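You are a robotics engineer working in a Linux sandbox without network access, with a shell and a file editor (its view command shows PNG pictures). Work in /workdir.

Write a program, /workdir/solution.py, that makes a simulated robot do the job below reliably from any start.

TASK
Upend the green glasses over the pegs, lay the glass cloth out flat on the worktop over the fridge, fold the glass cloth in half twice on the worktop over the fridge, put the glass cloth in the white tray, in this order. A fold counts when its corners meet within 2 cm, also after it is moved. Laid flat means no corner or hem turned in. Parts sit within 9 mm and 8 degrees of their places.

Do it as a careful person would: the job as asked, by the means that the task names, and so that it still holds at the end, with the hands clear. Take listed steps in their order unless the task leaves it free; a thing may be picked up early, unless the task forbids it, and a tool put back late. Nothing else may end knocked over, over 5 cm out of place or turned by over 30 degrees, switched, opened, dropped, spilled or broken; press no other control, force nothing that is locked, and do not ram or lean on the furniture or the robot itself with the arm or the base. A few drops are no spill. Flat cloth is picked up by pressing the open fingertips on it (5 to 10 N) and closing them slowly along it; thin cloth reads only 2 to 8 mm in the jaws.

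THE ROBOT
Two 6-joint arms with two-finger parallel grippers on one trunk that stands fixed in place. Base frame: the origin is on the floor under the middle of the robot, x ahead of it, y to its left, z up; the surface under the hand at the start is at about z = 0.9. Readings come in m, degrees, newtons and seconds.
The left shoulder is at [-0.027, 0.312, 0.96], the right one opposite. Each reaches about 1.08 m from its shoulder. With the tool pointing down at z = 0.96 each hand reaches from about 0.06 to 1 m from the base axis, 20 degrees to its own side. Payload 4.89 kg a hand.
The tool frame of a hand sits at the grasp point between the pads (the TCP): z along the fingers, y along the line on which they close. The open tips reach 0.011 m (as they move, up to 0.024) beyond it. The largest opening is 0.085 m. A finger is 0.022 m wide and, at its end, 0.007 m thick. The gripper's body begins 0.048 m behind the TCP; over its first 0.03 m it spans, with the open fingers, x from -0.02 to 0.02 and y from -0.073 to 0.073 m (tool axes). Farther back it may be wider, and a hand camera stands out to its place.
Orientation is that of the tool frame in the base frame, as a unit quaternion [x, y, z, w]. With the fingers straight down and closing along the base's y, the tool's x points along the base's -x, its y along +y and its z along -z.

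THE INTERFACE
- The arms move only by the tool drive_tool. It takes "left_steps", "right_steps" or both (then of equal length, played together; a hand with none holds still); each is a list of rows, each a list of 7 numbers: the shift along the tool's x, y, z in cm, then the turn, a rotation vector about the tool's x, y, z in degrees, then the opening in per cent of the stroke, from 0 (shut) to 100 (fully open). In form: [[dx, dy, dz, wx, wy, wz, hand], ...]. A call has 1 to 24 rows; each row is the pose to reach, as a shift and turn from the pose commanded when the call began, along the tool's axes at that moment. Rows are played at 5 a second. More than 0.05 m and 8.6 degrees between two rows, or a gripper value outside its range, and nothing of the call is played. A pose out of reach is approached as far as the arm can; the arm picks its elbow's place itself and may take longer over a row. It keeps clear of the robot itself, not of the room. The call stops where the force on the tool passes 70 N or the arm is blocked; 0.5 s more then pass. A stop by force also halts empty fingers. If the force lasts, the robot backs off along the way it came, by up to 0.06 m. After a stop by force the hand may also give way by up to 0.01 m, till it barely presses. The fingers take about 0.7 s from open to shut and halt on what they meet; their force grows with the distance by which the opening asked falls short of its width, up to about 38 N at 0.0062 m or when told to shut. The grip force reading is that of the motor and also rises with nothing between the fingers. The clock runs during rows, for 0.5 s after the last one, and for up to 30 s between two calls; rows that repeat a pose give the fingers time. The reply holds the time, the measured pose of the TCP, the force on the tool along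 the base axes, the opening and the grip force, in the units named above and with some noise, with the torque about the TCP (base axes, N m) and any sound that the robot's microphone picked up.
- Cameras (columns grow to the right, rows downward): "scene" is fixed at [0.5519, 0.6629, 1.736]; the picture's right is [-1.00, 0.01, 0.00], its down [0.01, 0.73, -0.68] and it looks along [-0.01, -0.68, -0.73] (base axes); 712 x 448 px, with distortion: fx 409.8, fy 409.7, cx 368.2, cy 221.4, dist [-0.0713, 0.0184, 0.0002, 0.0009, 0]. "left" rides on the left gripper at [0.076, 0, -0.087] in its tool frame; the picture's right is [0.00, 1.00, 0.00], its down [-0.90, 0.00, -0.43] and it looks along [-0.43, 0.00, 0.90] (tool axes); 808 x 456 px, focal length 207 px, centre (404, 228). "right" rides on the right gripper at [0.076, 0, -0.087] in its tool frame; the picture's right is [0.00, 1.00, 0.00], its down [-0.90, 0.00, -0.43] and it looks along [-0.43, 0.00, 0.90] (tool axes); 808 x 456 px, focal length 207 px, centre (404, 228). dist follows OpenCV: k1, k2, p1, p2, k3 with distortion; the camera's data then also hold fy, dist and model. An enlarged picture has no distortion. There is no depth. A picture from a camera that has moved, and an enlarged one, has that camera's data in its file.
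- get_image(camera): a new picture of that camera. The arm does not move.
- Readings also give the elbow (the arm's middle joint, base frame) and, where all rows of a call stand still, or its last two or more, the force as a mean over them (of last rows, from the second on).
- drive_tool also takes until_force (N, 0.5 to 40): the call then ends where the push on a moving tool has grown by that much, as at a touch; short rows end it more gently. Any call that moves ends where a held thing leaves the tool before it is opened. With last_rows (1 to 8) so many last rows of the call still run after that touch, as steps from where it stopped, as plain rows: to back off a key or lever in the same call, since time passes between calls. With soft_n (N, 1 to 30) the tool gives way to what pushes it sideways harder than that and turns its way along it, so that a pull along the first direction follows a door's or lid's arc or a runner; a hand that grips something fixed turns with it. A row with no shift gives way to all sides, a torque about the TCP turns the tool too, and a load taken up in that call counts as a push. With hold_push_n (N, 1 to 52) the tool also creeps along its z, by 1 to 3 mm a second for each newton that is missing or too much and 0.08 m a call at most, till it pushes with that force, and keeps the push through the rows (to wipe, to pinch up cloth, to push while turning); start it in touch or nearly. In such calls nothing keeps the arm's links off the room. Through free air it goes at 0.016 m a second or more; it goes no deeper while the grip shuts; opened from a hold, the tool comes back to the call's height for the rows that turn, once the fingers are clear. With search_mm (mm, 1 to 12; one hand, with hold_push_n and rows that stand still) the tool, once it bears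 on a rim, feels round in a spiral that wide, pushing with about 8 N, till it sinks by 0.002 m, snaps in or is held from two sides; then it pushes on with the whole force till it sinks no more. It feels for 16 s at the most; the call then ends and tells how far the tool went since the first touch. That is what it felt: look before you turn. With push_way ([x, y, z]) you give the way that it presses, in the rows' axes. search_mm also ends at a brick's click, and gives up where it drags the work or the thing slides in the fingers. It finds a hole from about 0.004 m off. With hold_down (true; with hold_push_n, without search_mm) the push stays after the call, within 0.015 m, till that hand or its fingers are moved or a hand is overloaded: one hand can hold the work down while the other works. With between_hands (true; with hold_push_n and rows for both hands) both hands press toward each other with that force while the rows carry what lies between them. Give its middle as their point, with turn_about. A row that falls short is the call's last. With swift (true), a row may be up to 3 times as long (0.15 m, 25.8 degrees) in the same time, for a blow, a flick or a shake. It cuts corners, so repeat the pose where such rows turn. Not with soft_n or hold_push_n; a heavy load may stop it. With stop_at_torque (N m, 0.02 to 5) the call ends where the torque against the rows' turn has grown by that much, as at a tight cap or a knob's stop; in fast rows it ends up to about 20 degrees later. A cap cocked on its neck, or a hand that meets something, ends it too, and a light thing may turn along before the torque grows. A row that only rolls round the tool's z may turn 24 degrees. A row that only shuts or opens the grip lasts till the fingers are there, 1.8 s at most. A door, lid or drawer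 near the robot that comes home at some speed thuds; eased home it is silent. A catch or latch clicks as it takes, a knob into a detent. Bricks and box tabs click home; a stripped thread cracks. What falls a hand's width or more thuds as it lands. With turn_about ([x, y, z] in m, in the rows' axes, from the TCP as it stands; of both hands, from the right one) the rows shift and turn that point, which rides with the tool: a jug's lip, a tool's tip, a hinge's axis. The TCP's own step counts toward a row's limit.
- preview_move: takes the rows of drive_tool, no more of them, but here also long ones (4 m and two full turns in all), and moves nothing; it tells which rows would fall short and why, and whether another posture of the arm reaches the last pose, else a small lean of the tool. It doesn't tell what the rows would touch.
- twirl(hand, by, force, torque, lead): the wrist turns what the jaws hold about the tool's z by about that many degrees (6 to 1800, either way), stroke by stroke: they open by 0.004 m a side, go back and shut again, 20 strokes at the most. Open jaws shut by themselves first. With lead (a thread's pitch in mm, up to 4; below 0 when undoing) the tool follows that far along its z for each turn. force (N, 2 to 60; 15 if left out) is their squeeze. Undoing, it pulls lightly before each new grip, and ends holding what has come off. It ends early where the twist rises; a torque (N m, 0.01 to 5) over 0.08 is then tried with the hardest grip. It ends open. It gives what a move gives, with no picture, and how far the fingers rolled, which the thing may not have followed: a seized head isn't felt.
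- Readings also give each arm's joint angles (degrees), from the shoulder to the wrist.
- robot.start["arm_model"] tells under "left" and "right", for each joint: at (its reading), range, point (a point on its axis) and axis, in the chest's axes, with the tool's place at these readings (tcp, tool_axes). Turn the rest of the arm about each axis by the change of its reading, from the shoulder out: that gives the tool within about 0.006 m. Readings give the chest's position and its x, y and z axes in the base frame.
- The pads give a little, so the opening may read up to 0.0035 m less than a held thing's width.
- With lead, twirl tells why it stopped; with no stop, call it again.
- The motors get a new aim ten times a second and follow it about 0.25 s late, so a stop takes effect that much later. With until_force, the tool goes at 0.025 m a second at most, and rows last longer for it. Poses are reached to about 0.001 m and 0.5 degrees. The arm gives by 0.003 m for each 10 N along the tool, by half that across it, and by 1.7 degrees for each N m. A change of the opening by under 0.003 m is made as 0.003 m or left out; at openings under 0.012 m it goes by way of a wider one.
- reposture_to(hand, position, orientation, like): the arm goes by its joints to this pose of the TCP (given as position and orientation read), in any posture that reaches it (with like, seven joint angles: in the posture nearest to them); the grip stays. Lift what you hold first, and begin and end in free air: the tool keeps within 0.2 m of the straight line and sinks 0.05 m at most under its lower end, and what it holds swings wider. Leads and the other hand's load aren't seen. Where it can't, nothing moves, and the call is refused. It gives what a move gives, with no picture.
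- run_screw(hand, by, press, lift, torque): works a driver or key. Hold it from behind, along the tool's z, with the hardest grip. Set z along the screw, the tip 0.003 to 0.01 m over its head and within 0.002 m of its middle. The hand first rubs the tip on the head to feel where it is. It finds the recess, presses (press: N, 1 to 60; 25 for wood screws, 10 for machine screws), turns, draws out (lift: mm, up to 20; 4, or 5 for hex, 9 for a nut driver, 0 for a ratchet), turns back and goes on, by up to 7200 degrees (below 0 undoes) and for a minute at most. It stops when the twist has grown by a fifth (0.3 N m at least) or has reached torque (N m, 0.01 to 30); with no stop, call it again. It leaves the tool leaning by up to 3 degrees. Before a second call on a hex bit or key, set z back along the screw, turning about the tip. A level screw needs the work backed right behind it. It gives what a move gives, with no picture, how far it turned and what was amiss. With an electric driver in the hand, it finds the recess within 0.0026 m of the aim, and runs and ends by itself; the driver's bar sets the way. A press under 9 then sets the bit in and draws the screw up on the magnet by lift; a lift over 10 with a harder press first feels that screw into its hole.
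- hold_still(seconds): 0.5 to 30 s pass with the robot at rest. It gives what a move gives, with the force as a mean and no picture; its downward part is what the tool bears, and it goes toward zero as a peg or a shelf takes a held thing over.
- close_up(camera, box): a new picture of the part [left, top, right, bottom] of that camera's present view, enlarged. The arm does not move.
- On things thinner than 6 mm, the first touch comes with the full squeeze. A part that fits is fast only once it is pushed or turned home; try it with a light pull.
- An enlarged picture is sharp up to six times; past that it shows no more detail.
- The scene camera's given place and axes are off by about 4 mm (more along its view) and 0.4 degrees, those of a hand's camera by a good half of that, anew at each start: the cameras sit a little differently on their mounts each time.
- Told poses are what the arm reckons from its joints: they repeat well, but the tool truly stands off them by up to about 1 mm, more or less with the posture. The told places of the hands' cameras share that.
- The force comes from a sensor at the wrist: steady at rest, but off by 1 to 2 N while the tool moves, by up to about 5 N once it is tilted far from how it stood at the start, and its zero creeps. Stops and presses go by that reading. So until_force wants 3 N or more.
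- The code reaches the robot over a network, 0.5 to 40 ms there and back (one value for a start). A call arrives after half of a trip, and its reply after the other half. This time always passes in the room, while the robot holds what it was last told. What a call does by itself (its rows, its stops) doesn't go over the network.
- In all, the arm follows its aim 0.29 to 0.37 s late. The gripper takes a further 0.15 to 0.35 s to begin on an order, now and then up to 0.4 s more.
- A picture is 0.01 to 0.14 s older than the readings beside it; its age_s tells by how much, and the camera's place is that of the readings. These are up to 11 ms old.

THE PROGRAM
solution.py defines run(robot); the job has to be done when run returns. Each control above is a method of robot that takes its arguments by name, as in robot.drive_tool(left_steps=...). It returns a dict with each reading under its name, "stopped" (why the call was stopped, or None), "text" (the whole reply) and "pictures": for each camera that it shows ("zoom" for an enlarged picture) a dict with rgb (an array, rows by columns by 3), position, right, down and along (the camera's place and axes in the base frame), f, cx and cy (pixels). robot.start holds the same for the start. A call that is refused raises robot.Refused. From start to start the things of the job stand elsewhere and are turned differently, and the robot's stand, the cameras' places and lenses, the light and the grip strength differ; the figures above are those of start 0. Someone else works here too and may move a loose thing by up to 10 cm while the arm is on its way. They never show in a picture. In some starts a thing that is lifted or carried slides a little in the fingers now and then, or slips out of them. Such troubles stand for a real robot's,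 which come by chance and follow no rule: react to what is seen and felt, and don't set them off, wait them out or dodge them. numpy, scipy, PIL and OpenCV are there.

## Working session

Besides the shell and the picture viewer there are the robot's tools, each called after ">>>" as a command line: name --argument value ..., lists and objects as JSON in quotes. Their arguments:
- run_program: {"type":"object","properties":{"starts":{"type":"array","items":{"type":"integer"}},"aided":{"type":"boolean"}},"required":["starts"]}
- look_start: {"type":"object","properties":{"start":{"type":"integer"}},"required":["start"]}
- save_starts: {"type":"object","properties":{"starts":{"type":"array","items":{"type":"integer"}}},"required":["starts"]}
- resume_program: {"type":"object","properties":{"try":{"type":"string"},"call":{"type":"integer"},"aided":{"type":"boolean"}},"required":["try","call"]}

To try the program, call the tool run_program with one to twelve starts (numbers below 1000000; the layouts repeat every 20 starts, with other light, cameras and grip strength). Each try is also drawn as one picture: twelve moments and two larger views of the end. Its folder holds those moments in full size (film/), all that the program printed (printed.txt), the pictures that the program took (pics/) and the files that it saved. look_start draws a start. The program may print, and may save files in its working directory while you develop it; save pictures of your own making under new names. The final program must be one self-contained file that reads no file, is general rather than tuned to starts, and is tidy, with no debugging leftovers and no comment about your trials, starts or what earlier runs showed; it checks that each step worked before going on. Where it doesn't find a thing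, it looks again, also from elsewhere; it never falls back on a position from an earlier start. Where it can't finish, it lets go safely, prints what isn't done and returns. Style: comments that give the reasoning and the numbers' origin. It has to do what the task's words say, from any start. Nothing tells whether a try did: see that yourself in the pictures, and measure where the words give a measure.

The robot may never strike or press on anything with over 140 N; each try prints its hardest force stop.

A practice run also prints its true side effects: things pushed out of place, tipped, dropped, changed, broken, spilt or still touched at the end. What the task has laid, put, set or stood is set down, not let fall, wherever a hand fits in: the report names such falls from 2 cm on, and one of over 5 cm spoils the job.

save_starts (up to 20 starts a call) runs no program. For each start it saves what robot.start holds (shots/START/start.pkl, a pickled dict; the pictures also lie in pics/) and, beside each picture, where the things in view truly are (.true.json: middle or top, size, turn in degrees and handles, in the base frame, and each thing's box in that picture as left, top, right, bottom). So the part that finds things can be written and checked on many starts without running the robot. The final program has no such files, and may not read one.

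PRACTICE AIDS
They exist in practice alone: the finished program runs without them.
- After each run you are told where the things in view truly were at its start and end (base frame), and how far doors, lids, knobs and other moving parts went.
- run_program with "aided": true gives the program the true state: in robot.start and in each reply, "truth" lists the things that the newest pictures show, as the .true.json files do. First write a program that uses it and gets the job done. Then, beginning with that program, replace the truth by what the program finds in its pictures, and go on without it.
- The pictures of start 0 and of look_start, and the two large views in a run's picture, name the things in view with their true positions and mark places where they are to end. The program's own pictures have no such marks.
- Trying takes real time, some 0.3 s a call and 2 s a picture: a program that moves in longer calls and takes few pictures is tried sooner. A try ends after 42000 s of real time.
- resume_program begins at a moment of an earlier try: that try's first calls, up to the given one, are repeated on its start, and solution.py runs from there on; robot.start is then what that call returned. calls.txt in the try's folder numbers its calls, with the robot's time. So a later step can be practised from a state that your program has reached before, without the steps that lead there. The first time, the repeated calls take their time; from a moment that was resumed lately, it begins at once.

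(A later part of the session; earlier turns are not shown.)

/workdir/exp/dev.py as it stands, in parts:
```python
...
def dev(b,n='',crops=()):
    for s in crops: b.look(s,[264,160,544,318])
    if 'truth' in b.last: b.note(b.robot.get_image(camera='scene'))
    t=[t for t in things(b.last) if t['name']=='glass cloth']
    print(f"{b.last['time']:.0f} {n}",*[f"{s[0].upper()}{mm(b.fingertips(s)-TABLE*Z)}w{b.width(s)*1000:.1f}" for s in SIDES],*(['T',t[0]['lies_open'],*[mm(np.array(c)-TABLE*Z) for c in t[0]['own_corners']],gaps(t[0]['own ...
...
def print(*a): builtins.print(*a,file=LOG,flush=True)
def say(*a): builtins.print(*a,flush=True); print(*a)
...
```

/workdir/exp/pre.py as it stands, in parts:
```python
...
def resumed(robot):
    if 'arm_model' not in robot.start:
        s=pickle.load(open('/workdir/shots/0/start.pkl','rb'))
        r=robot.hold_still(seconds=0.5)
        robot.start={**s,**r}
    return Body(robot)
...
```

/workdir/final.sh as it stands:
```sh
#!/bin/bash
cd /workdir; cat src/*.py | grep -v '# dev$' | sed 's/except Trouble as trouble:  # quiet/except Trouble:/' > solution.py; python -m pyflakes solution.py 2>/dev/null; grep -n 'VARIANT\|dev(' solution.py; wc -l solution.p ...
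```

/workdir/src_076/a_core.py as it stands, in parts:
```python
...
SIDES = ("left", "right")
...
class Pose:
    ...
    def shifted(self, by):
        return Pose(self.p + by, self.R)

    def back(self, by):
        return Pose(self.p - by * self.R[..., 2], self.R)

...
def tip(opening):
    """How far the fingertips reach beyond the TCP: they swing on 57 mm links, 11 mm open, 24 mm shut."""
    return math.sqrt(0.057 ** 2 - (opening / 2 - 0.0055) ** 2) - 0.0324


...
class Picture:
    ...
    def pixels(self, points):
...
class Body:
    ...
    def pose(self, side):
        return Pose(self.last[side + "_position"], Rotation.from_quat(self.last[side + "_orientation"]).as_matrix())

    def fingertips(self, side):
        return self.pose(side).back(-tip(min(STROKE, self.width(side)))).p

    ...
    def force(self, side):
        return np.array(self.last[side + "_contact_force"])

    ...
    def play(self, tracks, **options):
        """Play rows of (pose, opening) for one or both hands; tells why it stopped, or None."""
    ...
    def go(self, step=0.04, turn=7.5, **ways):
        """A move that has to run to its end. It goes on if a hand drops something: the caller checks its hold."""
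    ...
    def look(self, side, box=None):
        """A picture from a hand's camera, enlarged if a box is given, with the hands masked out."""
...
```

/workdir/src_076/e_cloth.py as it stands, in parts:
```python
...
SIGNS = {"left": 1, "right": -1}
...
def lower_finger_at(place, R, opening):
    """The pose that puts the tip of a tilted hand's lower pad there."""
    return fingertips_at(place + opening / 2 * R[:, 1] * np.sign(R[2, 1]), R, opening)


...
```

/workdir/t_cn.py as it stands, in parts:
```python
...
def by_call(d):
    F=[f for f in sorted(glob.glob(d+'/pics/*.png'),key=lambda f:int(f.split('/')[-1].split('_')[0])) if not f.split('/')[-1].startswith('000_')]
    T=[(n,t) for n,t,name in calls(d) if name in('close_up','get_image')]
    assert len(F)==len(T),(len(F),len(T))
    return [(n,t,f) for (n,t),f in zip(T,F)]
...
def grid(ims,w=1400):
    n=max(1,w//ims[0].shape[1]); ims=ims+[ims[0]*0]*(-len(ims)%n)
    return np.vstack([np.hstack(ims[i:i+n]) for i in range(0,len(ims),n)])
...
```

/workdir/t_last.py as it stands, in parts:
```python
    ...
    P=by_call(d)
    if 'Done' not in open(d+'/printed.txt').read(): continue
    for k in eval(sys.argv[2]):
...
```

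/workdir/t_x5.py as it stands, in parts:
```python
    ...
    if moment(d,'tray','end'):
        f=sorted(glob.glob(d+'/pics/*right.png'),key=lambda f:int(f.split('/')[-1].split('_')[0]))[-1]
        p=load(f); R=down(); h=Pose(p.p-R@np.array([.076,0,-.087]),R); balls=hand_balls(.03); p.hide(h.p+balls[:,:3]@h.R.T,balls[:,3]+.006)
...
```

View /workdir/v/a.png

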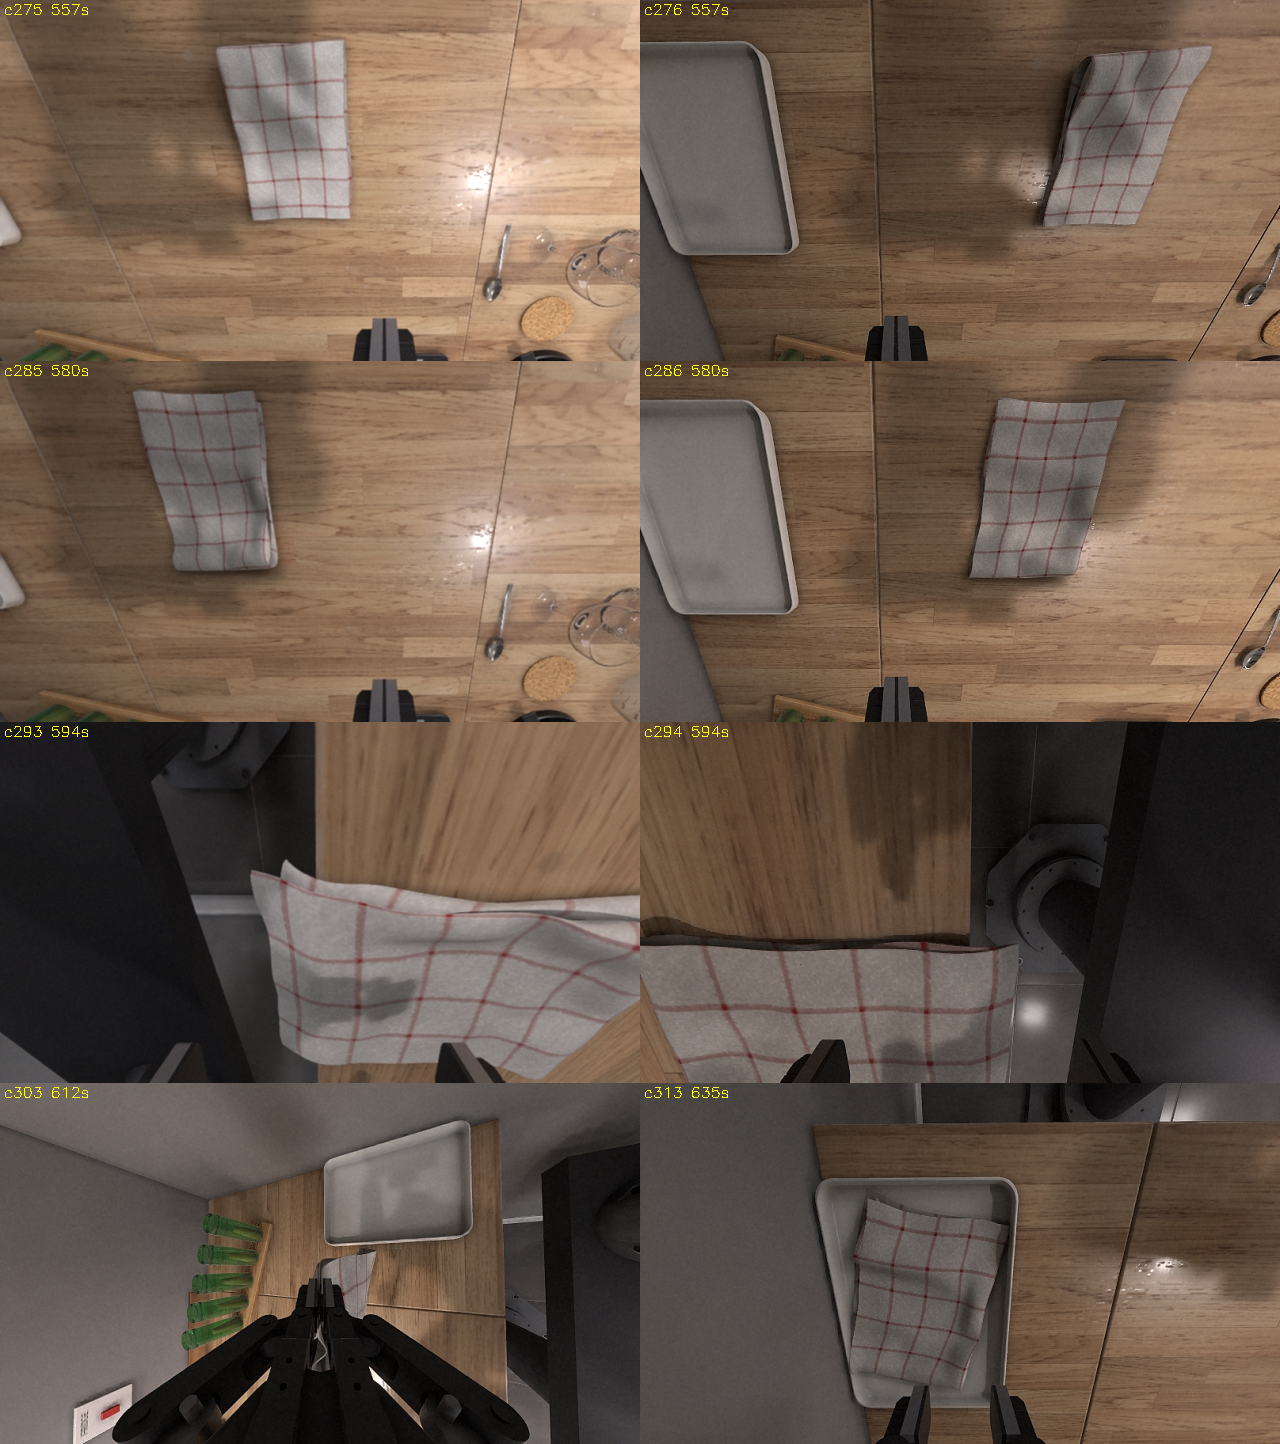

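```bash
cd /workdir && cat m.sh; cat exp/quick.py; ls exp | tr '\n' ' '; echo; cat exp/e50.py; ls *.py | tr '\n' ' '; cat src/f_run.py
```

```text
#!/bin/bash
cd /workdir; ./mk.sh exp/dev.py "$@"
import traceback
def cloth_only(robot,turns=18):
    """upend only the nearest glass, then do the cloth"""
    global TURNS,plan_order
    TURNS=turns
    body=Body(robot); g=GlassWork(body)
    try:
        body.opening["left"] = TAKE_OPENING
        body.go(left=[LEFT_WAY_IN, MEETING.back(0.12)])
        plan_order=lambda takes,puts,standing,pegs,others:(int(np.argmax([p[1] for p in standing])),int(np.argsort([p[1] for p in pegs])[-2]))
        for _ in range(4):
            g.survey()
            try:
                if g.lying is None or not g.pick_up(): g.upend_one()
            except Trouble as e: say('glass',str(e)[:40]); g.recover()
            if g.filled: break
        body.go(left=[LEFT_WAY_IN, LOOKOUTS["left"]])
        c=ClothWork(body,find_tray([Picture(robot.start['pictures']['right'])]),g.upright())
        print('== flat')
        c.finish(); say('Done',round(body.last['time']))
    except Exception as e:
        say('TROUBLE',repr(e)[:100],round(body.last['time'])); print(traceback.format_exc()[-900:]); dev(body,'trouble')
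dev.py e1.py e10.py e11.py e12.py e13.py e14.py e15.py e16.py e17.py e18.py e19.py e2.py e20.py e21.py e22.py e23.py e24.py e25.py e26.py e27.py e28.py e29.py e3.py e30.py e31.py e32.py e33.py e34.py e35.py e36.py e37.py e38.py e39.py e4.py e40.py e41.py e42.py e43.py e44.py e45.py e46.py e47.py e48.py e49.py e5.py e50.py e6.py e7.py e8.py e9.py g.py pre.py pre2.py pre3.py pre4.py pre5.py pre6.py quick.py 
def run(robot):
    global PLEAT
    n=start_number(robot); VARIANT.update(pleat='across'); OVERHANG[4]=.03
    if n%2: PLEAT=(90,.037,.048)
    cloth_only(robot,18)
ed.py final_062.py final_072.py final_076.py gl.py lint.py mont.py solution.py t_a.py t_c.py t_c1.py t_c2.py t_c3.py t_c4.py t_c5.py t_c6.py t_c7.py t_c8.py t_c9.py t_ca.py t_cb.py t_cc.py t_cd.py t_ce.py t_cf.py t_cg.py t_ch.py t_ci.py t_cj.py t_ck.py t_cl.py t_cm.py t_cn.py t_corner.py t_cp.py t_dr.py t_dry.py t_dry2.py t_dry3.py t_dry4.py t_dry5.py t_el.py t_f.py t_f2.py t_free.py t_fz.py t_fz2.py t_g.py t_g2.py t_gl.py t_gm.py t_hand.py t_ik.py t_ik2.py t_j.py t_j2.py t_j3.py t_j4.py t_j5.py t_j6.py t_j7.py t_j8.py t_j9.py t_k.py t_k2.py t_k3.py t_k4.py t_k5.py t_l.py t_l1.py t_last.py t_m.py t_o.py t_ov.py t_p2.py t_pair.py t_pics.py t_pin.py t_pin2.py t_plan.py t_r.py t_r2.py t_s.py t_sh.py t_sl.py t_sp.py t_st.py t_tab.py t_tip.py t_tray.py t_tw.py t_two.py t_v.py t_w.py t_w2.py t_w3.py t_w4.py t_w5.py t_w6.py t_w7.py t_x1.py t_x2.py t_x3.py t_x4.py t_x5.py t_x6.py t_y1.py t_y2.py t_y3.py t_y4.py t_y5.py t_y6.py t_y7.py t_z1.py t_z2.py t_z3.py t_z4.py t_z5.py t_z6.py t_z7.py t_z8.py tools.py 

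STEPS = ("upending the glasses", "laying the cloth flat and folding it", "the second fold",
         "putting the cloth in the tray")


def run(robot):
    body = Body(robot)
    glasses, cloth = GlassWork(body), None
    try:
        glasses.upend_all()
        cloth = ClothWork(body, find_tray([Picture(robot.start["pictures"]["right"])]), glasses.upended())
        cloth.finish()
        print("Done: the glasses are on the pegs and the folded cloth is in the tray.")
    except Trouble as trouble:
        # A glass has been put back where its step failed; cloth may still be in the fingers.
        if cloth is not None:
            with contextlib.suppress(Trouble):
                cloth.put_down()
                cloth.withdraw()
        done = 0 if cloth is None else cloth.layers.bit_length()
        print("Stopped, as %s. Not done: %s." % (trouble, "; ".join(STEPS[done:])))
```

```bash
cd /workdir && cat src/d_glass.py
```

```text
# One hand cannot upend a glass between its neighbours and the wall. So the right hand lifts it by its
# top, the left one takes its middle here and rolls it over, and the right one takes it back by its foot.
# At this height the turning glass and both hands pass over any glass that still stands.
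MEETING = Pose([0.55, -0.02, 1.125], down(-70, 52))
UPWARD = -MEETING.R[:, 0]
MEETING_AXES = np.array([MEETING.R[:, 1], np.cross(UPWARD, MEETING.R[:, 1]), UPWARD]).T
# From the first two places the right hand's camera sees every rim from nearly above, and the whole board.
# The other two are for a second look.
GLASS_LOOKOUTS = ((0.63, -0.19, 1.23), (0.73, -0.41, 1.21)), ((0.76, -0.2, 1.21), (0.57, -0.38, 1.23))
# Open worktop that both hands reach, for laying down a fallen glass; and where a hand waits while the other works.
CLEARING = np.array([0.52, 0.1])
WAITING = {"left": Pose([0.45, 0.42, 1.22], down()), "right": Pose([0.45, -0.42, 1.22], down())}
LEFT_WAY_IN = Pose([0.45, 0.2, 1.22], down(-30, 20))
# 10 mm under the glass's width gives the full squeeze, and little to undo if nothing is there.
GRIP_OPENING = 0.038


def meeting(lean, off=0.0):
    """The right hand at the upper end of the glass whose middle is at the meeting place, or `off` it."""
    return Pose(MEETING.p + UPWARD * (GLASS_HEIGHT / 2 - GRIP_DEPTH + off), MEETING_AXES @ down(0, lean))


def rolled(degrees):
    return Pose(MEETING.p, MEETING.R @ spin(Z, -degrees))


def astride(xy, yaw):
    """The way down onto the middle of a lying glass; the fingertips end 4 mm over the worktop."""
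    return [Pose(at(xy, z), down(yaw)) for z in (CARRY, TABLE + 0.11, TABLE + GLASS_RADIUS + 0.002)]


class GlassWork:
    """Upends the glasses over the pegs."""

    def __init__(self, body):
        self.body, self.board, self.lean, self.vacant = body, None, 0.0, HUB[:2]
        self.filled, self.standing, self.lying, self.missed, self.count = [], [], None, [], 0
        self.hub_joints = body.arms["right"].solve(stack([Pose(HUB, down())]), body.joints("right")[None])[0][0]

    @functools.cache
    def approaches(self, post, opening, leans=LEANS):
        return Approaches(self.body.arms["right"], self.hub_joints, post, post[2], opening, leans)

    @staticmethod
    def post(xy, level):
        """A glass as (x, y, top), rounded to 4 mm so that the ways worked out for it serve after the next look."""
        return (*np.round(xy / 0.004) * 0.004, level + GLASS_HEIGHT)

    def upended(self):
        return [self.post(self.board.peg(j), BOARD_TOP) for j in self.filled]

    def upright(self):
        return [self.post(xy, TABLE) for xy in self.standing] + self.upended()

    def holds(self, side):
        return GRIP_OPENING + 0.003 < self.body.width(side) < 2 * GLASS_RADIUS + 0.006

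    def check_hold(self, side):
        if not self.holds(side):
            raise Trouble("the %s hand holds no glass" % side)

    def doubt(self, xy, complaint):
        """A near look has missed a glass. If a second survey finds it at the same place, it is that look that errs."""
        if all(norm(xy - place) > 0.006 for place in self.missed):
            self.missed.append(xy)
            raise Trouble(complaint)

    def grip(self, side):
        self.body.jaws(4, **{side: GRIP_OPENING})
        self.check_hold(side)

    def survey(self):
        """Find the board and the glasses, and see that those put on the pegs are there."""
        body, pictures, self.lying = self.body, [], None
        body.opening["right"] = 0.0
        for lookouts in GLASS_LOOKOUTS:
            for lookout in sorted(lookouts, key=lambda lookout: norm(lookout - body.aim["right"].p)):
                body.go(right=Pose(lookout, down()))
                pictures.append(body.look("right", [144, 0, 664, 294]))
                dev_glass(body, "survey")  # dev
            self.board = find_board(pictures, self.board)
            if self.board is not None:
                self.standing = find_glasses(pictures, self.board)
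                self.filled = [j for j in self.filled if not seen_bare(pictures, self.board.peg(j))]
                self.count = max(self.count, len(self.standing) + len(self.filled))
                print("   seen", mm(self.board.middle), round(self.board.yaw, 1), *map(mm, self.standing), self.filled)  # dev
                if len(self.standing) + len(self.filled) >= len(PEG_STEPS):
                    return
        if self.board is None:
            raise Trouble("the peg board is not in sight")
        self.lying = find_lying(pictures, self.upright())
        self.count = max(self.count, len(self.upright()) + (self.lying is not None))

    def take(self, xy, yaw):
        """Lift a glass by its top, looking twice on the way down in case it has been moved."""
        body, R = self.body, down(yaw, self.lean)
        body.opening["right"] = TAKE_OPENING
        for height in (CARRY, TABLE + GLASS_HEIGHT + 0.05):
            body.go(right=Pose(at(xy, height), R))
            seen = find_rim(body.look("right"), xy)
            dev_glass(body, "hover")  # dev
            if seen is None:
                self.doubt(xy, "the glass is no longer where it stood")
            # From low down a leaning hand sees the rim too flatly to place it better.
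            xy = seen if height == CARRY and seen is not None else xy
        on = Pose(at(xy, TABLE + GLASS_HEIGHT - GRIP_DEPTH), R)
        if body.play(body.tracks({"right": [on]}, 0.01), until_force=6):
            raise Trouble("the fingers met something above the glass")
        self.grip("right")
        body.go(right=[on.shifted(0.02 * Z), Pose(at(xy, CARRY), R), Pose(HUB, down(0, self.lean))])
        self.check_hold("right")

    def turn_over(self, new_lean):
        body, lean = self.body, self.lean
        body.go(right=[meeting(lean, 0.03), meeting(lean)])
        body.go(step=0.025, left=MEETING)
        self.grip("left")
        body.jaws(right=TAKE_OPENING)
        body.go(right=[meeting(lean, 0.09), meeting(new_lean, 0.09)])
        body.go(turn=15, left=[rolled(90), rolled(180)])
        self.take_over(180, new_lean)

    def take_over(self, roll, lean):
        """The right hand takes the glass by its foot from the left one."""
        body = self.body
        self.check_hold("left")
        body.look("right"); dev_glass(body, "rolled")  # dev
        body.go(step=0.02, right=meeting(lean))
        self.grip("right")
        self.lean = lean
        body.jaws(left=TAKE_OPENING)
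        body.go(left=rolled(roll).back(0.12))
        body.go(turn=15, left=[rolled(roll / 2).back(0.12), MEETING.back(0.12)])
        body.go(right=meeting(lean, 0.03))

    def lay_down(self, side, yaw):
        """Lay a glass that is held by its middle in the clearing."""
        body, way = self.body, astride(CLEARING, yaw)
        body.go(**{side: way[:2]})
        body.play(body.tracks({side: [way[2].shifted(-0.004 * Z)]}, 0.005), until_force=5)
        body.jaws(**{side: TAKE_OPENING})
        body.go(**{side: way[0]})

    def pick_up(self):
        """Take a fallen glass by its middle; False if neither hand has room there.

        The left hand then holds it as it does in turning one over. What only the right hand reaches is laid out for it.
        """
        body, (xy, foot) = self.body, self.lying
        posts = self.upright() + [(*self.board.peg(j), PEG_TOP) for j in range(len(PEG_STEPS))]
        for (side, usual), flip in itertools.product((("left", 20), ("right", -20)), (0, 180)):
            yaw, other = wrapped(foot + flip), SIDES[side == "left"]
            ways = {side: [body.aim[side], Pose(at(xy, CARRY), down(usual)), *astride(xy, yaw)],
                    other: [WAITING[other]]}
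            if abs(yaw - usual) < 130 and body.room(ways, LEAVE_OPENING, posts) > 0.003:
                break
        else:
            return False
        say("   picks up with", side, mm(xy), round(foot))  # dev
        body.opening.update(left=TAKE_OPENING, right=TAKE_OPENING)
        body.go(**{other: WAITING[other]})
        body.opening[side] = LEAVE_OPENING + 0.004
        body.go(**{side: ways[side][1:4]})
        seen = find_lying([body.look(side)], self.upright())
        dev_glass(body, "astride")  # dev
        # The near look tells the place across the glass's axis best; along it, each slanting view errs by up to 2 cm.
        if seen is not None and norm(seen[0] - xy) < 0.04:
            xy = xy + cross(heading(yaw), seen[0] - xy) * heading(yaw + 90)[:2]
        else:
            self.doubt(xy, "the fallen glass has rolled away")
        way = astride(xy, yaw)
        body.go(**{side: way[1]})
        body.play(body.tracks({side: way[2:]}, 0.01), until_force=6)
        if body.fingertips(side)[2] > TABLE + 0.02:
            raise Trouble("the fingers met something beside the fallen glass")
        self.grip(side)
        body.go(**{side: [way[0], Pose(at(xy, CARRY), down(usual))]})
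        self.check_hold(side)
        if side == "right":
            self.lay_down(side, usual)
            body.go(right=Pose(HUB, down()))
            body.go(left=[LEFT_WAY_IN, MEETING.back(0.12)])
            return True
        free = {j: self.post(self.board.peg(j), BOARD_TOP) for j in range(len(PEG_STEPS)) if j not in self.filled}
        (*_, lean), peg = max((self.approaches(free[j], LEAVE_OPENING).best(self.upright()), j) for j in free)
        body.go(left=[rolled(90).back(0.06), rolled(flip).back(0.06), rolled(flip)])
        body.go(right=[Pose(HUB + (0, -0.1, 0.05), down(0, lean)), meeting(lean, 0.09)])
        self.take_over(flip, lean)
        self.put(peg)
        return True

    def hover(self, xy, level):
        """Carry the held glass over a place, with the hand turned so that it will have room down there."""
        yaw = self.approaches(self.post(xy, level), LEAVE_OPENING, (self.lean,)).best(self.upright())[2]
        self.body.go(right=Pose(at(xy, CARRY), down(yaw, self.lean)))
        self.check_hold("right")

    def set_down(self, level, leeway=0.03):
        """Lower the held glass till it touches; let go only if it then stands on this level.

        It may have slid up to 3 cm in the fingers; a touch above that is a peg's head.
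        """
        body, over, seat = self.body, self.body.aim["right"], level + GLASS_HEIGHT - GRIP_DEPTH
        touched = body.play(body.tracks({"right": [Pose(at(over.p, seat - 0.03), over.R)]}, 0.005), until_force=5)
        print("   seat", round(1000 * (body.pose("right").p[2] - seat)), body.force("right"), bool(touched))  # dev
        self.check_hold("right")
        stands = bool(touched) and body.pose("right").p[2] < seat + leeway
        if stands:
            body.jaws(right=LEAVE_OPENING)
        body.go(right=over)
        return stands

    def put(self, peg):
        """Set the glass over a peg, looking on the way in case the board has been moved."""
        body = self.body
        for _ in range(4):
            body.go(right=Pose(HUB, down(0, self.lean)))
            board, pictures = self.board, [body.look("right")]
            dev_glass(body, "hub")  # dev
            self.hover(board.peg(peg), BOARD_TOP)
            self.board = find_board(pictures + [body.look("right")], board)
            dev_glass(body, "over peg")  # dev
            if self.board is board and self.set_down(BOARD_TOP):
                self.filled.append(peg)
                return
        raise Trouble("the glass does not go over its peg")

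    def recover(self):
        """After a mishap: get both hands clear, and put a glass that is still held back on the worktop."""
        body = self.body
        body.note(body.robot.hold_still(seconds=0.5))
        held = [side for side in SIDES if body.opening[side] == GRIP_OPENING and self.holds(side)]
        if "right" not in held:
            body.jaws(right=TAKE_OPENING)
            body.go(right=Pose(at(body.aim["right"].p, CARRY), body.aim["right"].R))
            body.go(right=WAITING["right"])
        if held == ["left"]:
            body.go(left=Pose(at(body.aim["left"].p, CARRY), body.aim["left"].R))
            self.lay_down("left", 20)
        body.jaws(left=TAKE_OPENING)
        if norm(body.aim["left"].p - MEETING.p) < 0.1:
            body.go(left=body.aim["left"].back(0.12))
        body.go(left=[Pose(at(body.aim["left"].p, max(CARRY, body.aim["left"].p[2])), body.aim["left"].R),
                      rolled(90).back(0.12), MEETING.back(0.12)])
        if "right" in held:
            body.go(right=[Pose(at(body.aim["right"].p, CARRY), body.aim["right"].R), Pose(HUB, down(0, self.lean))])
            self.hover(self.vacant, TABLE)
            if not self.set_down(TABLE, GLASS_HEIGHT / 2):
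                raise Trouble("the glass cannot be set down")

    def upend_one(self):
        free = [j for j in range(len(PEG_STEPS)) if j not in self.filled]
        glasses = [self.post(xy, TABLE) for xy in self.standing]
        pegs = [self.post(self.board.peg(j), BOARD_TOP) for j in free]
        takes = [self.approaches(post, TAKE_OPENING) for post in glasses]
        puts = [self.approaches(post, LEAVE_OPENING) for post in pegs]
        i, j = plan_order(takes, puts, glasses, pegs, self.upended())
        others = glasses[:i] + glasses[i + 1:] + self.upended()
        (yaw, lean), new_lean = takes[i].best(others)[2:], puts[j].best(others)[3]
        print("glass", mm(self.standing[i]), round(takes[i].best(others)[1], 3), yaw, lean, "peg", free[j], np.array(puts[j].best(others)[1:]))  # dev
        self.vacant, self.lean = self.standing.pop(i), lean
        self.take(self.vacant, yaw)
        self.turn_over(new_lean)
        self.put(free[j])

    def upend_all(self):
        body = self.body
        body.opening["left"] = TAKE_OPENING
        body.go(left=[LEFT_WAY_IN, MEETING.back(0.12)])
        for _ in range(20):
            self.survey()
            if len(self.filled) == len(PEG_STEPS):
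                break
            try:
                if self.lying is not None and self.pick_up():
                    continue
                if not self.standing:
                    break
                self.upend_one()
            except Trouble as trouble:
                print("Going on with the glasses, though %s." % trouble)
                say("glass:", str(trouble)[:60])  # dev
                self.recover()
        if not self.filled or len(self.filled) < min(self.count, len(PEG_STEPS)):
            raise Trouble("%d of %d glasses are on the pegs" % (len(self.filled), self.count))
        body.go(left=[LEFT_WAY_IN, LOOKOUTS["left"]])
```

```bash
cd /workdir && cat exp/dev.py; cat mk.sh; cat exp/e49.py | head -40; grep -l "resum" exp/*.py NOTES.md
```

```text
import pickle
VARIANT={}
np.set_printoptions(precision=3, suppress=True, linewidth=200)
def mm(p): return '('+','.join(f'{v*1000:.0f}' for v in p)+')'
def things(r):
    T=r.get('truth',[]); return T['things'] if isinstance(T,dict) else T
def dev(b,n='',crops=()):
    for s in crops: b.look(s,[264,160,544,318])
    if 'truth' in b.last: b.note(b.robot.get_image(camera='scene'))
    t=[t for t in things(b.last) if t['name']=='glass cloth']
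    print(f"{b.last['time']:.0f} {n}",*[f"{s[0].upper()}{mm(b.fingertips(s)-TABLE*Z)}w{b.width(s)*1000:.1f}" for s in SIDES],*(['T',t[0]['lies_open'],*[mm(np.array(c)-TABLE*Z) for c in t[0]['own_corners']],gaps(t[0]['own_corners'])] if t else []))
def gaps(C):
    C=np.array(C); d=lambda i,j: round(1000*norm(C[i]-C[j]))
    return f"G {d(0,3)} {d(1,2)} all {max(d(i,j) for i in range(4) for j in range(i))}" if max(d(0,3),d(1,2))<100 else f"D {d(0,2)} {d(1,3)}"
def peek(b,S,which=range(4)):
    for e in [S.ends[i] for i in which]:
        s='left' if e.p[1]>.04 else 'right'; u,v=S.pictures[SIDES.index(s)].pixels(at(e.p+.025*e.inward,TABLE))*500/808+SURVEY_BOXES[s][:2]
        u,v=np.clip(u,70,738),np.clip(v,40,416); b.look(s,[u-68,v-38,u+68,v+38])
def dev_sheet(b,S):
    print('   S',round(S.area/.44/.32,3),mm(S.sides),*[f"{mm(c.p)}{c.heading:.0f}{'L' if c.long_first else 'S'}{c.free*1000:.0f}" for c in S.corners]); dev(b,'survey')
def resumed(robot):
    if 'arm_model' not in robot.start:
        s=pickle.load(open('/workdir/shots/0/start.pkl','rb'))
        robot.start={**s,**robot.hold_still(seconds=0.5)}
    b=Body(robot); b.note(robot.get_image(camera='scene')); return b
class FakeTray:
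    middle=np.array([.454,-.483]); yaw=-1
    def covers(s,xy,m): return (np.abs(xy[...,0]-.454)<.1325+m)&(np.abs(xy[...,1]+.483)<.1+m)
POSTS0=[(.817,-.118,1.056),(.838,-.186,1.056),(.862,-.252,1.056)]
import json,builtins
LOG=open('log.txt','w'); _tr=open('truth.jsonl','w')
def print(*a): builtins.print(*a,file=LOG,flush=True)
def say(*a): builtins.print(*a,flush=True); print(*a)
def dev_glass(b,n):
    T=things(b.last); _tr.write(json.dumps(dict(n=n,t=b.last['time'],things=[t for t in T if 'juice' in t['name'] or 'peg' in t['name'] or t['name']=='white tray'],L=[b.pose('left').p.tolist(),b.pose('left').R.tolist(),b.width('left')],R=[b.pose('right').p.tolist(),b.pose('right').R.tolist(),b.width('right')]))+'\n'); _tr.flush()
    s='left' if n=='rolled' else 'right'; P=b.pose(s)
    G=sorted([t for t in T if 'juice' in t['name']],key=lambda t:norm(np.array(t['centre'])-P.p))
    print(f"{b.last['time']:.0f} {n} w {b.width('left')*1000:.0f} {b.width('right')*1000:.0f}",*([mm(P.R.T@(np.array(G[0]['centre'])-P.p)),'tilt',G[0]['tilt']] if G and n!='survey' else []))

import os,re
def start_number(robot):
    m=re.search(r'start(\d+)',os.getcwd()+' '+os.path.realpath('log.txt'))
    if m: return int(m.group(1))
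    b=[t for t in things(robot.start) if t['name']=='peg board'][0]['centre']
    B=[[t for c in ('scene','right') for t in json.load(open(f'/workdir/shots/{s}/pics/000_{c}.true.json'))['things'] if t['name']=='peg board'][0]['centre'] for s in range(20)]
    return int(np.linalg.norm(np.array(B)-b,axis=1).argmin())
import traceback
#!/bin/bash
# mk.sh [experiment]: joins the parts (and an experiment's run) into solution.py
cd /workdir; cat src/*.py $@ > solution.py; python3 -m py_compile solution.py


def run(robot):
    b=resumed(robot); T=things(b.last); t=[t for t in T if t['name']=='white tray'][0]
    W=ClothWork(b,Box(TRAY,*t['centre'][:2],t['yaw']),[]); leans=dict.fromkeys(SIDES,-8)
    play=b.play
    def loud(tr,**o):
        s=play(tr,**o)
        if s and not o.get('until_force'): say('   STOP',s[:90],round(b.last['time'],1))
        return s
    b.play=loud
    def near(): 
        b.note(robot.get_image(camera='scene')); C=[c for t in things(b.last) if t['name']=='glass cloth' for c in t['own_corners'] if c[0]<.4]
        return ' '.join(mm(np.array(c)-TABLE*Z) for c in sorted(C,key=lambda c:-c[1]))
    ims=[]
    for ov,name in VAR:
        S=W.survey(); b.opening.update(left=STROKE,right=STROKE)
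        ends,err=W.jut(S.near_ends(),np.array([FRONT_EDGE-ov,.085-.16*S.width]),leans,S.red_line(.04)); before=near()
        grips = {side: np.array([GRIP_X, ends[side][1] - sign * GRIP_INSIDE]) for side, sign in SIGNS.items()}
        hem = Hem(grips, {"left": -180, "right": 0}, leans)
        axes = {side: pose.R for side, pose in hem.poses(hem.middle, 0, tilt=SCOOP_TILT).items()}
        def fingers(back, up, inside=0.0, opening=STROKE):
            return {side: lower_finger_at(at(grips[side] - (back, sign * inside), TABLE + up), axes[side], opening) for side, sign in SIGNS.items()}
        P=PATHS[name]; i=P[0][2]
        b.go(**by_side([fingers(0.035, 0.025, .045), fingers(0.035, -0.01, .045)]))
        b.go(step=.012,**by_side([fingers(.025,-.031,i),fingers(*P[0])]))
        b.go(step=.006,**by_side([fingers(*p) for p in P[1:]]))
        p=b.look('right'); u,v=p.pixels(at(grips['right'],TABLE)); ims.append(cv2.resize(b.look('right',[u-100,v-70,u+100,v+43]).rgb[:,:,::-1],(400,226)))
        openings = [*np.arange(STROKE - 0.008, 0.012, -0.008), 0, 0, 0]
        b.play({side: [(fingers(0, 0.004, 0, opening)[side], opening) for opening in openings] for side in SIDES})
        say(ov,name,'seen',mm([ends[s][0] for s in SIDES]),before,'->',near(),mm([10*b.width(s) for s in SIDES]),b.force('left').round(),b.force('right').round())
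        b.play({side: [(fingers(0, 0.004, 0, opening)[side], opening) for opening in [*np.arange(.013,STROKE+.001,.012),STROKE]] for side in SIDES})
        b.go(step=.008,**by_side([fingers(.03,.004,.045),fingers(.03,.02,.045)])); b.go(**hem.poses(hem.middle + (0.08, 0), 0.1))
        W.shove_hem(ends,.09,[np.array([.36,.04])])
    ims+=[ims[0]*0]*(-len(ims)%3); cv2.imwrite('film_a.png',np.vstack([np.hstack(ims[k:k+3]) for k in range(0,len(ims),3)]))
i=.045; c=-.0025
PATHS={'old':[(.002,-.031,i),(.001,0,i),(.001,0,0),(0,.004,0)],
'close':[(c,-.031,i),(c,0,i),(c,0,0),(0,.004,0)],
'high':[(c,-.031,i),(c,.008,i),(c,.008,0),(0,.004,0)],
'plough':[(c,-.031,i),(c,.004,i),(-.009,.006,i),(-.009,.006,0),(0,.004,0)],
exp/dev.py
exp/e21.py
exp/e22.py
exp/e29.py
exp/e31.py
exp/e32.py
exp/e33.py
exp/e34.py
exp/e37.py
exp/e38.py
exp/e42.py
exp/e43.py
exp/e45.py
exp/e46.py
exp/e47.py
exp/e48.py
exp/e49.py
exp/pre.py
NOTES.md
```

```bash
cd /workdir && cat > exp/e51.py <<'E'

def run(robot):
    b=resumed(robot); b.opening.update(left=0.0,right=0.0); ims=[]
    def shot(n):
        dev(b,n); say(n,b.force('left').round(1),b.force('right').round(1))
        for s in SIDES:
            p=b.look(s); u,v=p.pixels(b.fingertips('right')); u,v=np.clip(u,110,698),np.clip(v,62,394)
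            ims.append(cv2.resize(b.look(s,[u-110,v-62,u+110,v+62]).rgb[:,:,::-1],(600,339)))
    shot('laid')
    opening=.03; by=(-0.018, 0, 0.016)
    lower = {side: b.aim[side].back(-tip(0)) for side in SIDES}
    b.play({side: [(lower_finger_at(pose.p, pose.R, opening), opening)] * 3 for side, pose in lower.items()})
    shot('open')
    b.go(step=0.008, **{side: b.aim[side].shifted(np.multiply(by, (1, SIGNS[side], 1))) for side in SIDES})
    shot('slipped')
    b.go(**{side: b.aim[side].shifted(0.08 * Z) for side in SIDES})
    shot('up')
    cv2.imwrite('film_a.png',np.vstack([np.hstack(ims[k:k+2]) for k in range(0,len(ims),2)]))
    builtins.print(open('log.txt').read())
E
./m.sh exp/e51.py
```

```text
(no output)
```

>>> resume_program --try "076_start169" --call 306 --aided true

```text
start 169: the program ran to its end; ended at 627 s after 24 calls; force stops 0; side effects: none; picture: runs/077_start169/film.png
truly, at the start (base frame, m): peg board middle [0.872, -0.307, 0.947], turned -106.0 degrees; green juice glass middle [0.566, -0.104, 0.97], turned -55.0 degrees; green juice glass middle [0.739, -0.254, 0.97], turned -87.0 degrees; green juice glass middle [0.713, -0.361, 0.97], turned -125.0 degrees; green juice glass middle [0.716, -0.438, 0.97], turned -89.0 degrees; green juice glass middle [0.696, -0.531, 0.97], turned -107.0 degrees; glass cloth middle [0.473, -0.271, 0.916], its own corners [[0.364, -0.347, 0.901], [0.594, -0.361, 0.903], [0.588, -0.199, 0.901], [0.357, -0.215, 0.901]], 28% lying open; worktop over the fridge top [0.57, 0.06, 0.9], turned -90.0 degrees; cloth tray top [0.48, -0.494, 0.904], turned 0.0 degrees; white tray middle [0.48, -0.494, 0.915], turned 0.0 degrees
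truly, at the end (base frame, m): peg board middle [0.872, -0.307, 0.947], turned -106.0 degrees; green juice glass middle [0.851, -0.373, 0.986], turned 147.0 degrees; green juice glass middle [0.912, -0.171, 0.986], turned -84.0 degrees; green juice glass middle [0.89, -0.238, 0.986], turned 11.0 degrees; green juice glass middle [0.833, -0.441, 0.986], turned 150.0 degrees; green juice glass middle [0.872, -0.306, 0.986], turned -76.0 degrees; glass cloth middle [0.472, -0.499, 0.911], its own corners [[0.364, -0.54, 0.918], [0.367, -0.543, 0.92], [0.366, -0.545, 0.922], [0.352, -0.547, 0.905]], 25% lying open; worktop over the fridge top [0.57, 0.06, 0.9], turned -90.0 degrees; cloth tray top [0.48, -0.494, 0.904], turned 0.0 degrees; white tray middle [0.48, -0.494, 0.915], turned 0.0 degrees
truly, parts that move: fridge wall switch turns from 0 (shut) to 14 (open) degrees: -0 at the start, -0 to -0 on the way, -0 at the end; kitchen scale tare button slides from 0 (shut) to 2 (open) mm: -0 at the start, -0 to -0 on the way, -0 at the end; top right counter drawer slides from 0 (shut) to 655 (open) mm: 0 at the start, 0 to 0 on the way, 0 at the end; kettle switch turns from 0 (shut) to 14 (open) degrees: 0 at the start, 0 to 0 on the way, 0 at the end
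laid [ 0.1 -2.1  4.1] [1.9 1.5 9.2]
open [-2.4  0.4  1.7] [-0.5 -0.8  0.8]
slipped [-1.7 -0.4  1.5] [ 0.  -0.9  0.6]
up [-1.7  0.1  1.2] [ 0.2 -0.7  0.6]
622 laid L(413,-430,17)w3.9 R(412,-543,19)w4.7 T 0.21 (401,-523,44) (401,-530,47) (401,-528,52) (403,-542,41) G 19 5 all 19
laid [ 0.1 -2.1  4.1] [1.9 1.5 9.2]
623 open L(426,-430,21)w30.0 R(426,-543,21)w29.6 T 0.22 (411,-535,53) (417,-538,56) (422,-540,62) (416,-539,42) G 13 8 all 21
open [-2.4  0.4  1.7] [-0.5 -0.8  0.8]
625 slipped L(408,-430,37)w30.0 R(408,-544,37)w29.6 T 0.24 (394,-530,54) (396,-531,54) (395,-531,60) (392,-538,51) G 9 6 all 12
slipped [-1.7 -0.4  1.5] [ 0.  -0.9  0.6]
627 up L(409,-430,117)w30.0 R(408,-543,117)w29.6 T 0.25 (364,-540,18) (367,-543,20) (366,-545,22) (352,-547,5) G 19 3 all 22
up [-1.7  0.1  1.2] [ 0.2 -0.7  0.6]
```

View /workdir/runs/077_start169/film_a.png

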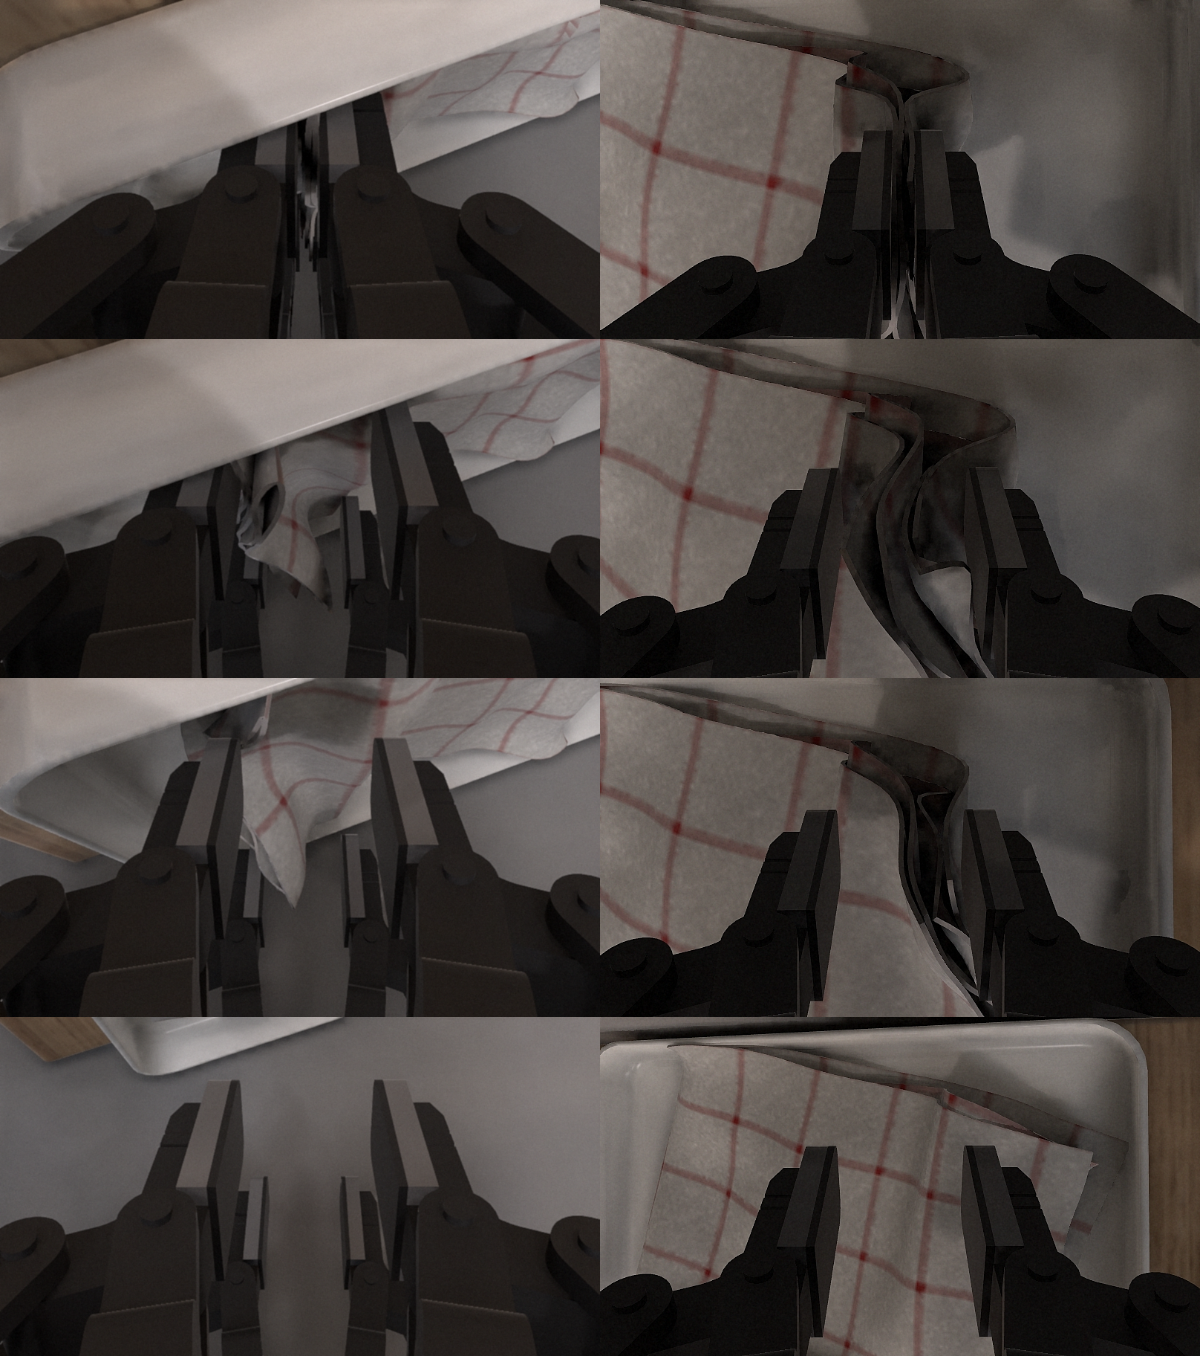

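```bash
cd /workdir && ./final.sh && cat > t_hang.py <<'E'
from t_cn import *
ims=[]
for d in sorted(glob.glob(sys.argv[1])):
    P=by_call(d)
    if 'Done' not in open(d+'/printed.txt').read(): continue
    f=[f for n,t,f in P if f.endswith('right.png')][-1]
    im=cv2.resize(cv2.imread(f)[170:330,330:510],(300,267),interpolation=cv2.INTER_CUBIC); cv2.putText(im,f"{d[-4:]}",(3,14),0,.5,(0,255,255),1); ims.append(im)
cv2.imwrite('v/a.png',grid(ims))
E
python t_hang.py 'runs/076_*'; cat t_fz.py | head -60
```

```text
1914 solution.py
# dry run: a mishap after every call; least wall gap on the way out
from t_el import *
import builtins,t_dry2,t_dry3,t_el
t_dry2.print=lambda *a:BAD.append(a)
BAD=[]
class Rb4(Rb2):
    n=0; fail=None; wall=1; where=None
    def drive_tool(s,**k):
        import inspect
        J={}
        for side in SIDES:
            rows=k.get(side+'_steps') or [[0]*7]; A=s.B.aim[side]; q=s.B.joints(side)[None]; J[side]=[]
            for r in map(np.array,rows):
                P=A@Pose(r[:3]/100,Rotation.from_rotvec(np.radians(r[3:6])).as_matrix()); q,ok=s.B.arms[side].solve(stack([P]),q); J[side].append(q[0])
        g=wall_gap(s.B.arms['right'].balls(np.array(J['right']),.085)).min()
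        names=[f.function for f in inspect.stack()[2:6] if f.function!='<module>']
        if g<s.wall: s.wall,s.where=g,names
        out=Rb2.drive_tool(s,**k); s.n+=1
        if s.n==s.fail: s.at=names; s.wall=1; s.least=1; out['stopped']='x'
        return out
def mk4():
    R=Rb4(); B=R.B=Body(R); W=ClothWork(B,None,[]); W.withdraw(); B.look=lambda *a:None; W.sharpened=lambda c,p,r:c; W.stretch=lambda *a:None; R.least=1
    W.curls_up=lambda s:False; W.lies_in_tray=lambda:True; B.look_at=lambda *a:None; R.lost=()
    B.width=lambda s:0 if s in R.lost and B.opening[s]==0 else max(.002 if W.layers==1 else .004,B.last[s+'_width']); W.tray=Box(TRAY,.47,-.485,0); R.hold_still=lambda seconds:{}; R.n=0; return R,B,W
def cases():
    f=lambda *a:setattr(S:=fake(*a),'red_line',lambda a:a) or S
    return {'iron':(1,f((.5,.06),4,.43,.25)),'fold1':(1,flat_sheet()),'turn':(2,f((.45,.02),0,.435,.155)),'fold2':(2,f((.54,.06),0,.155,.435)),'turn4':(4,f((.47,.06),0,.155,.218)),'tray':(4,f((.45,-.03),0,.155,.218))}
def one(a):
    name,k,lost=a; layers,S=cases()[name]; R,B,W=mk4(); W.layers=layers; W.just='draped'; W.facing=name=='tray'; R.fail=k; BAD.clear()
    try: W.step(S)
    except Trouble as e: pass
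    else:
        if k is not None: return None
        W.withdraw(); return (name,R.n,round(R.wall,3),R.where,round(R.least,3))
    R.lost=lost; BAD.clear(); p=B.fingertips('right').round(2)
    W.put_down(); R.lost=SIDES; W.withdraw()
    return (name,k,lost,R.at[:2],p,round(R.wall,3),R.where[:2],round(R.least,3),BAD[:1])
if __name__=='__main__':
    from multiprocessing import Pool
    with Pool(4) as P:
        base=P.map(one,[(n,None,()) for n in cases()])
        for b in base: print(b)
        for r in P.map(one,[(b[0],k,l) for b in base for k in range(1,b[1]) for l in ((),('left',),('right',),SIDES)]):
            if r and (r[5]<float(sys.argv[1]) or r[7]<-.01 or r[8]): print(*r)
```

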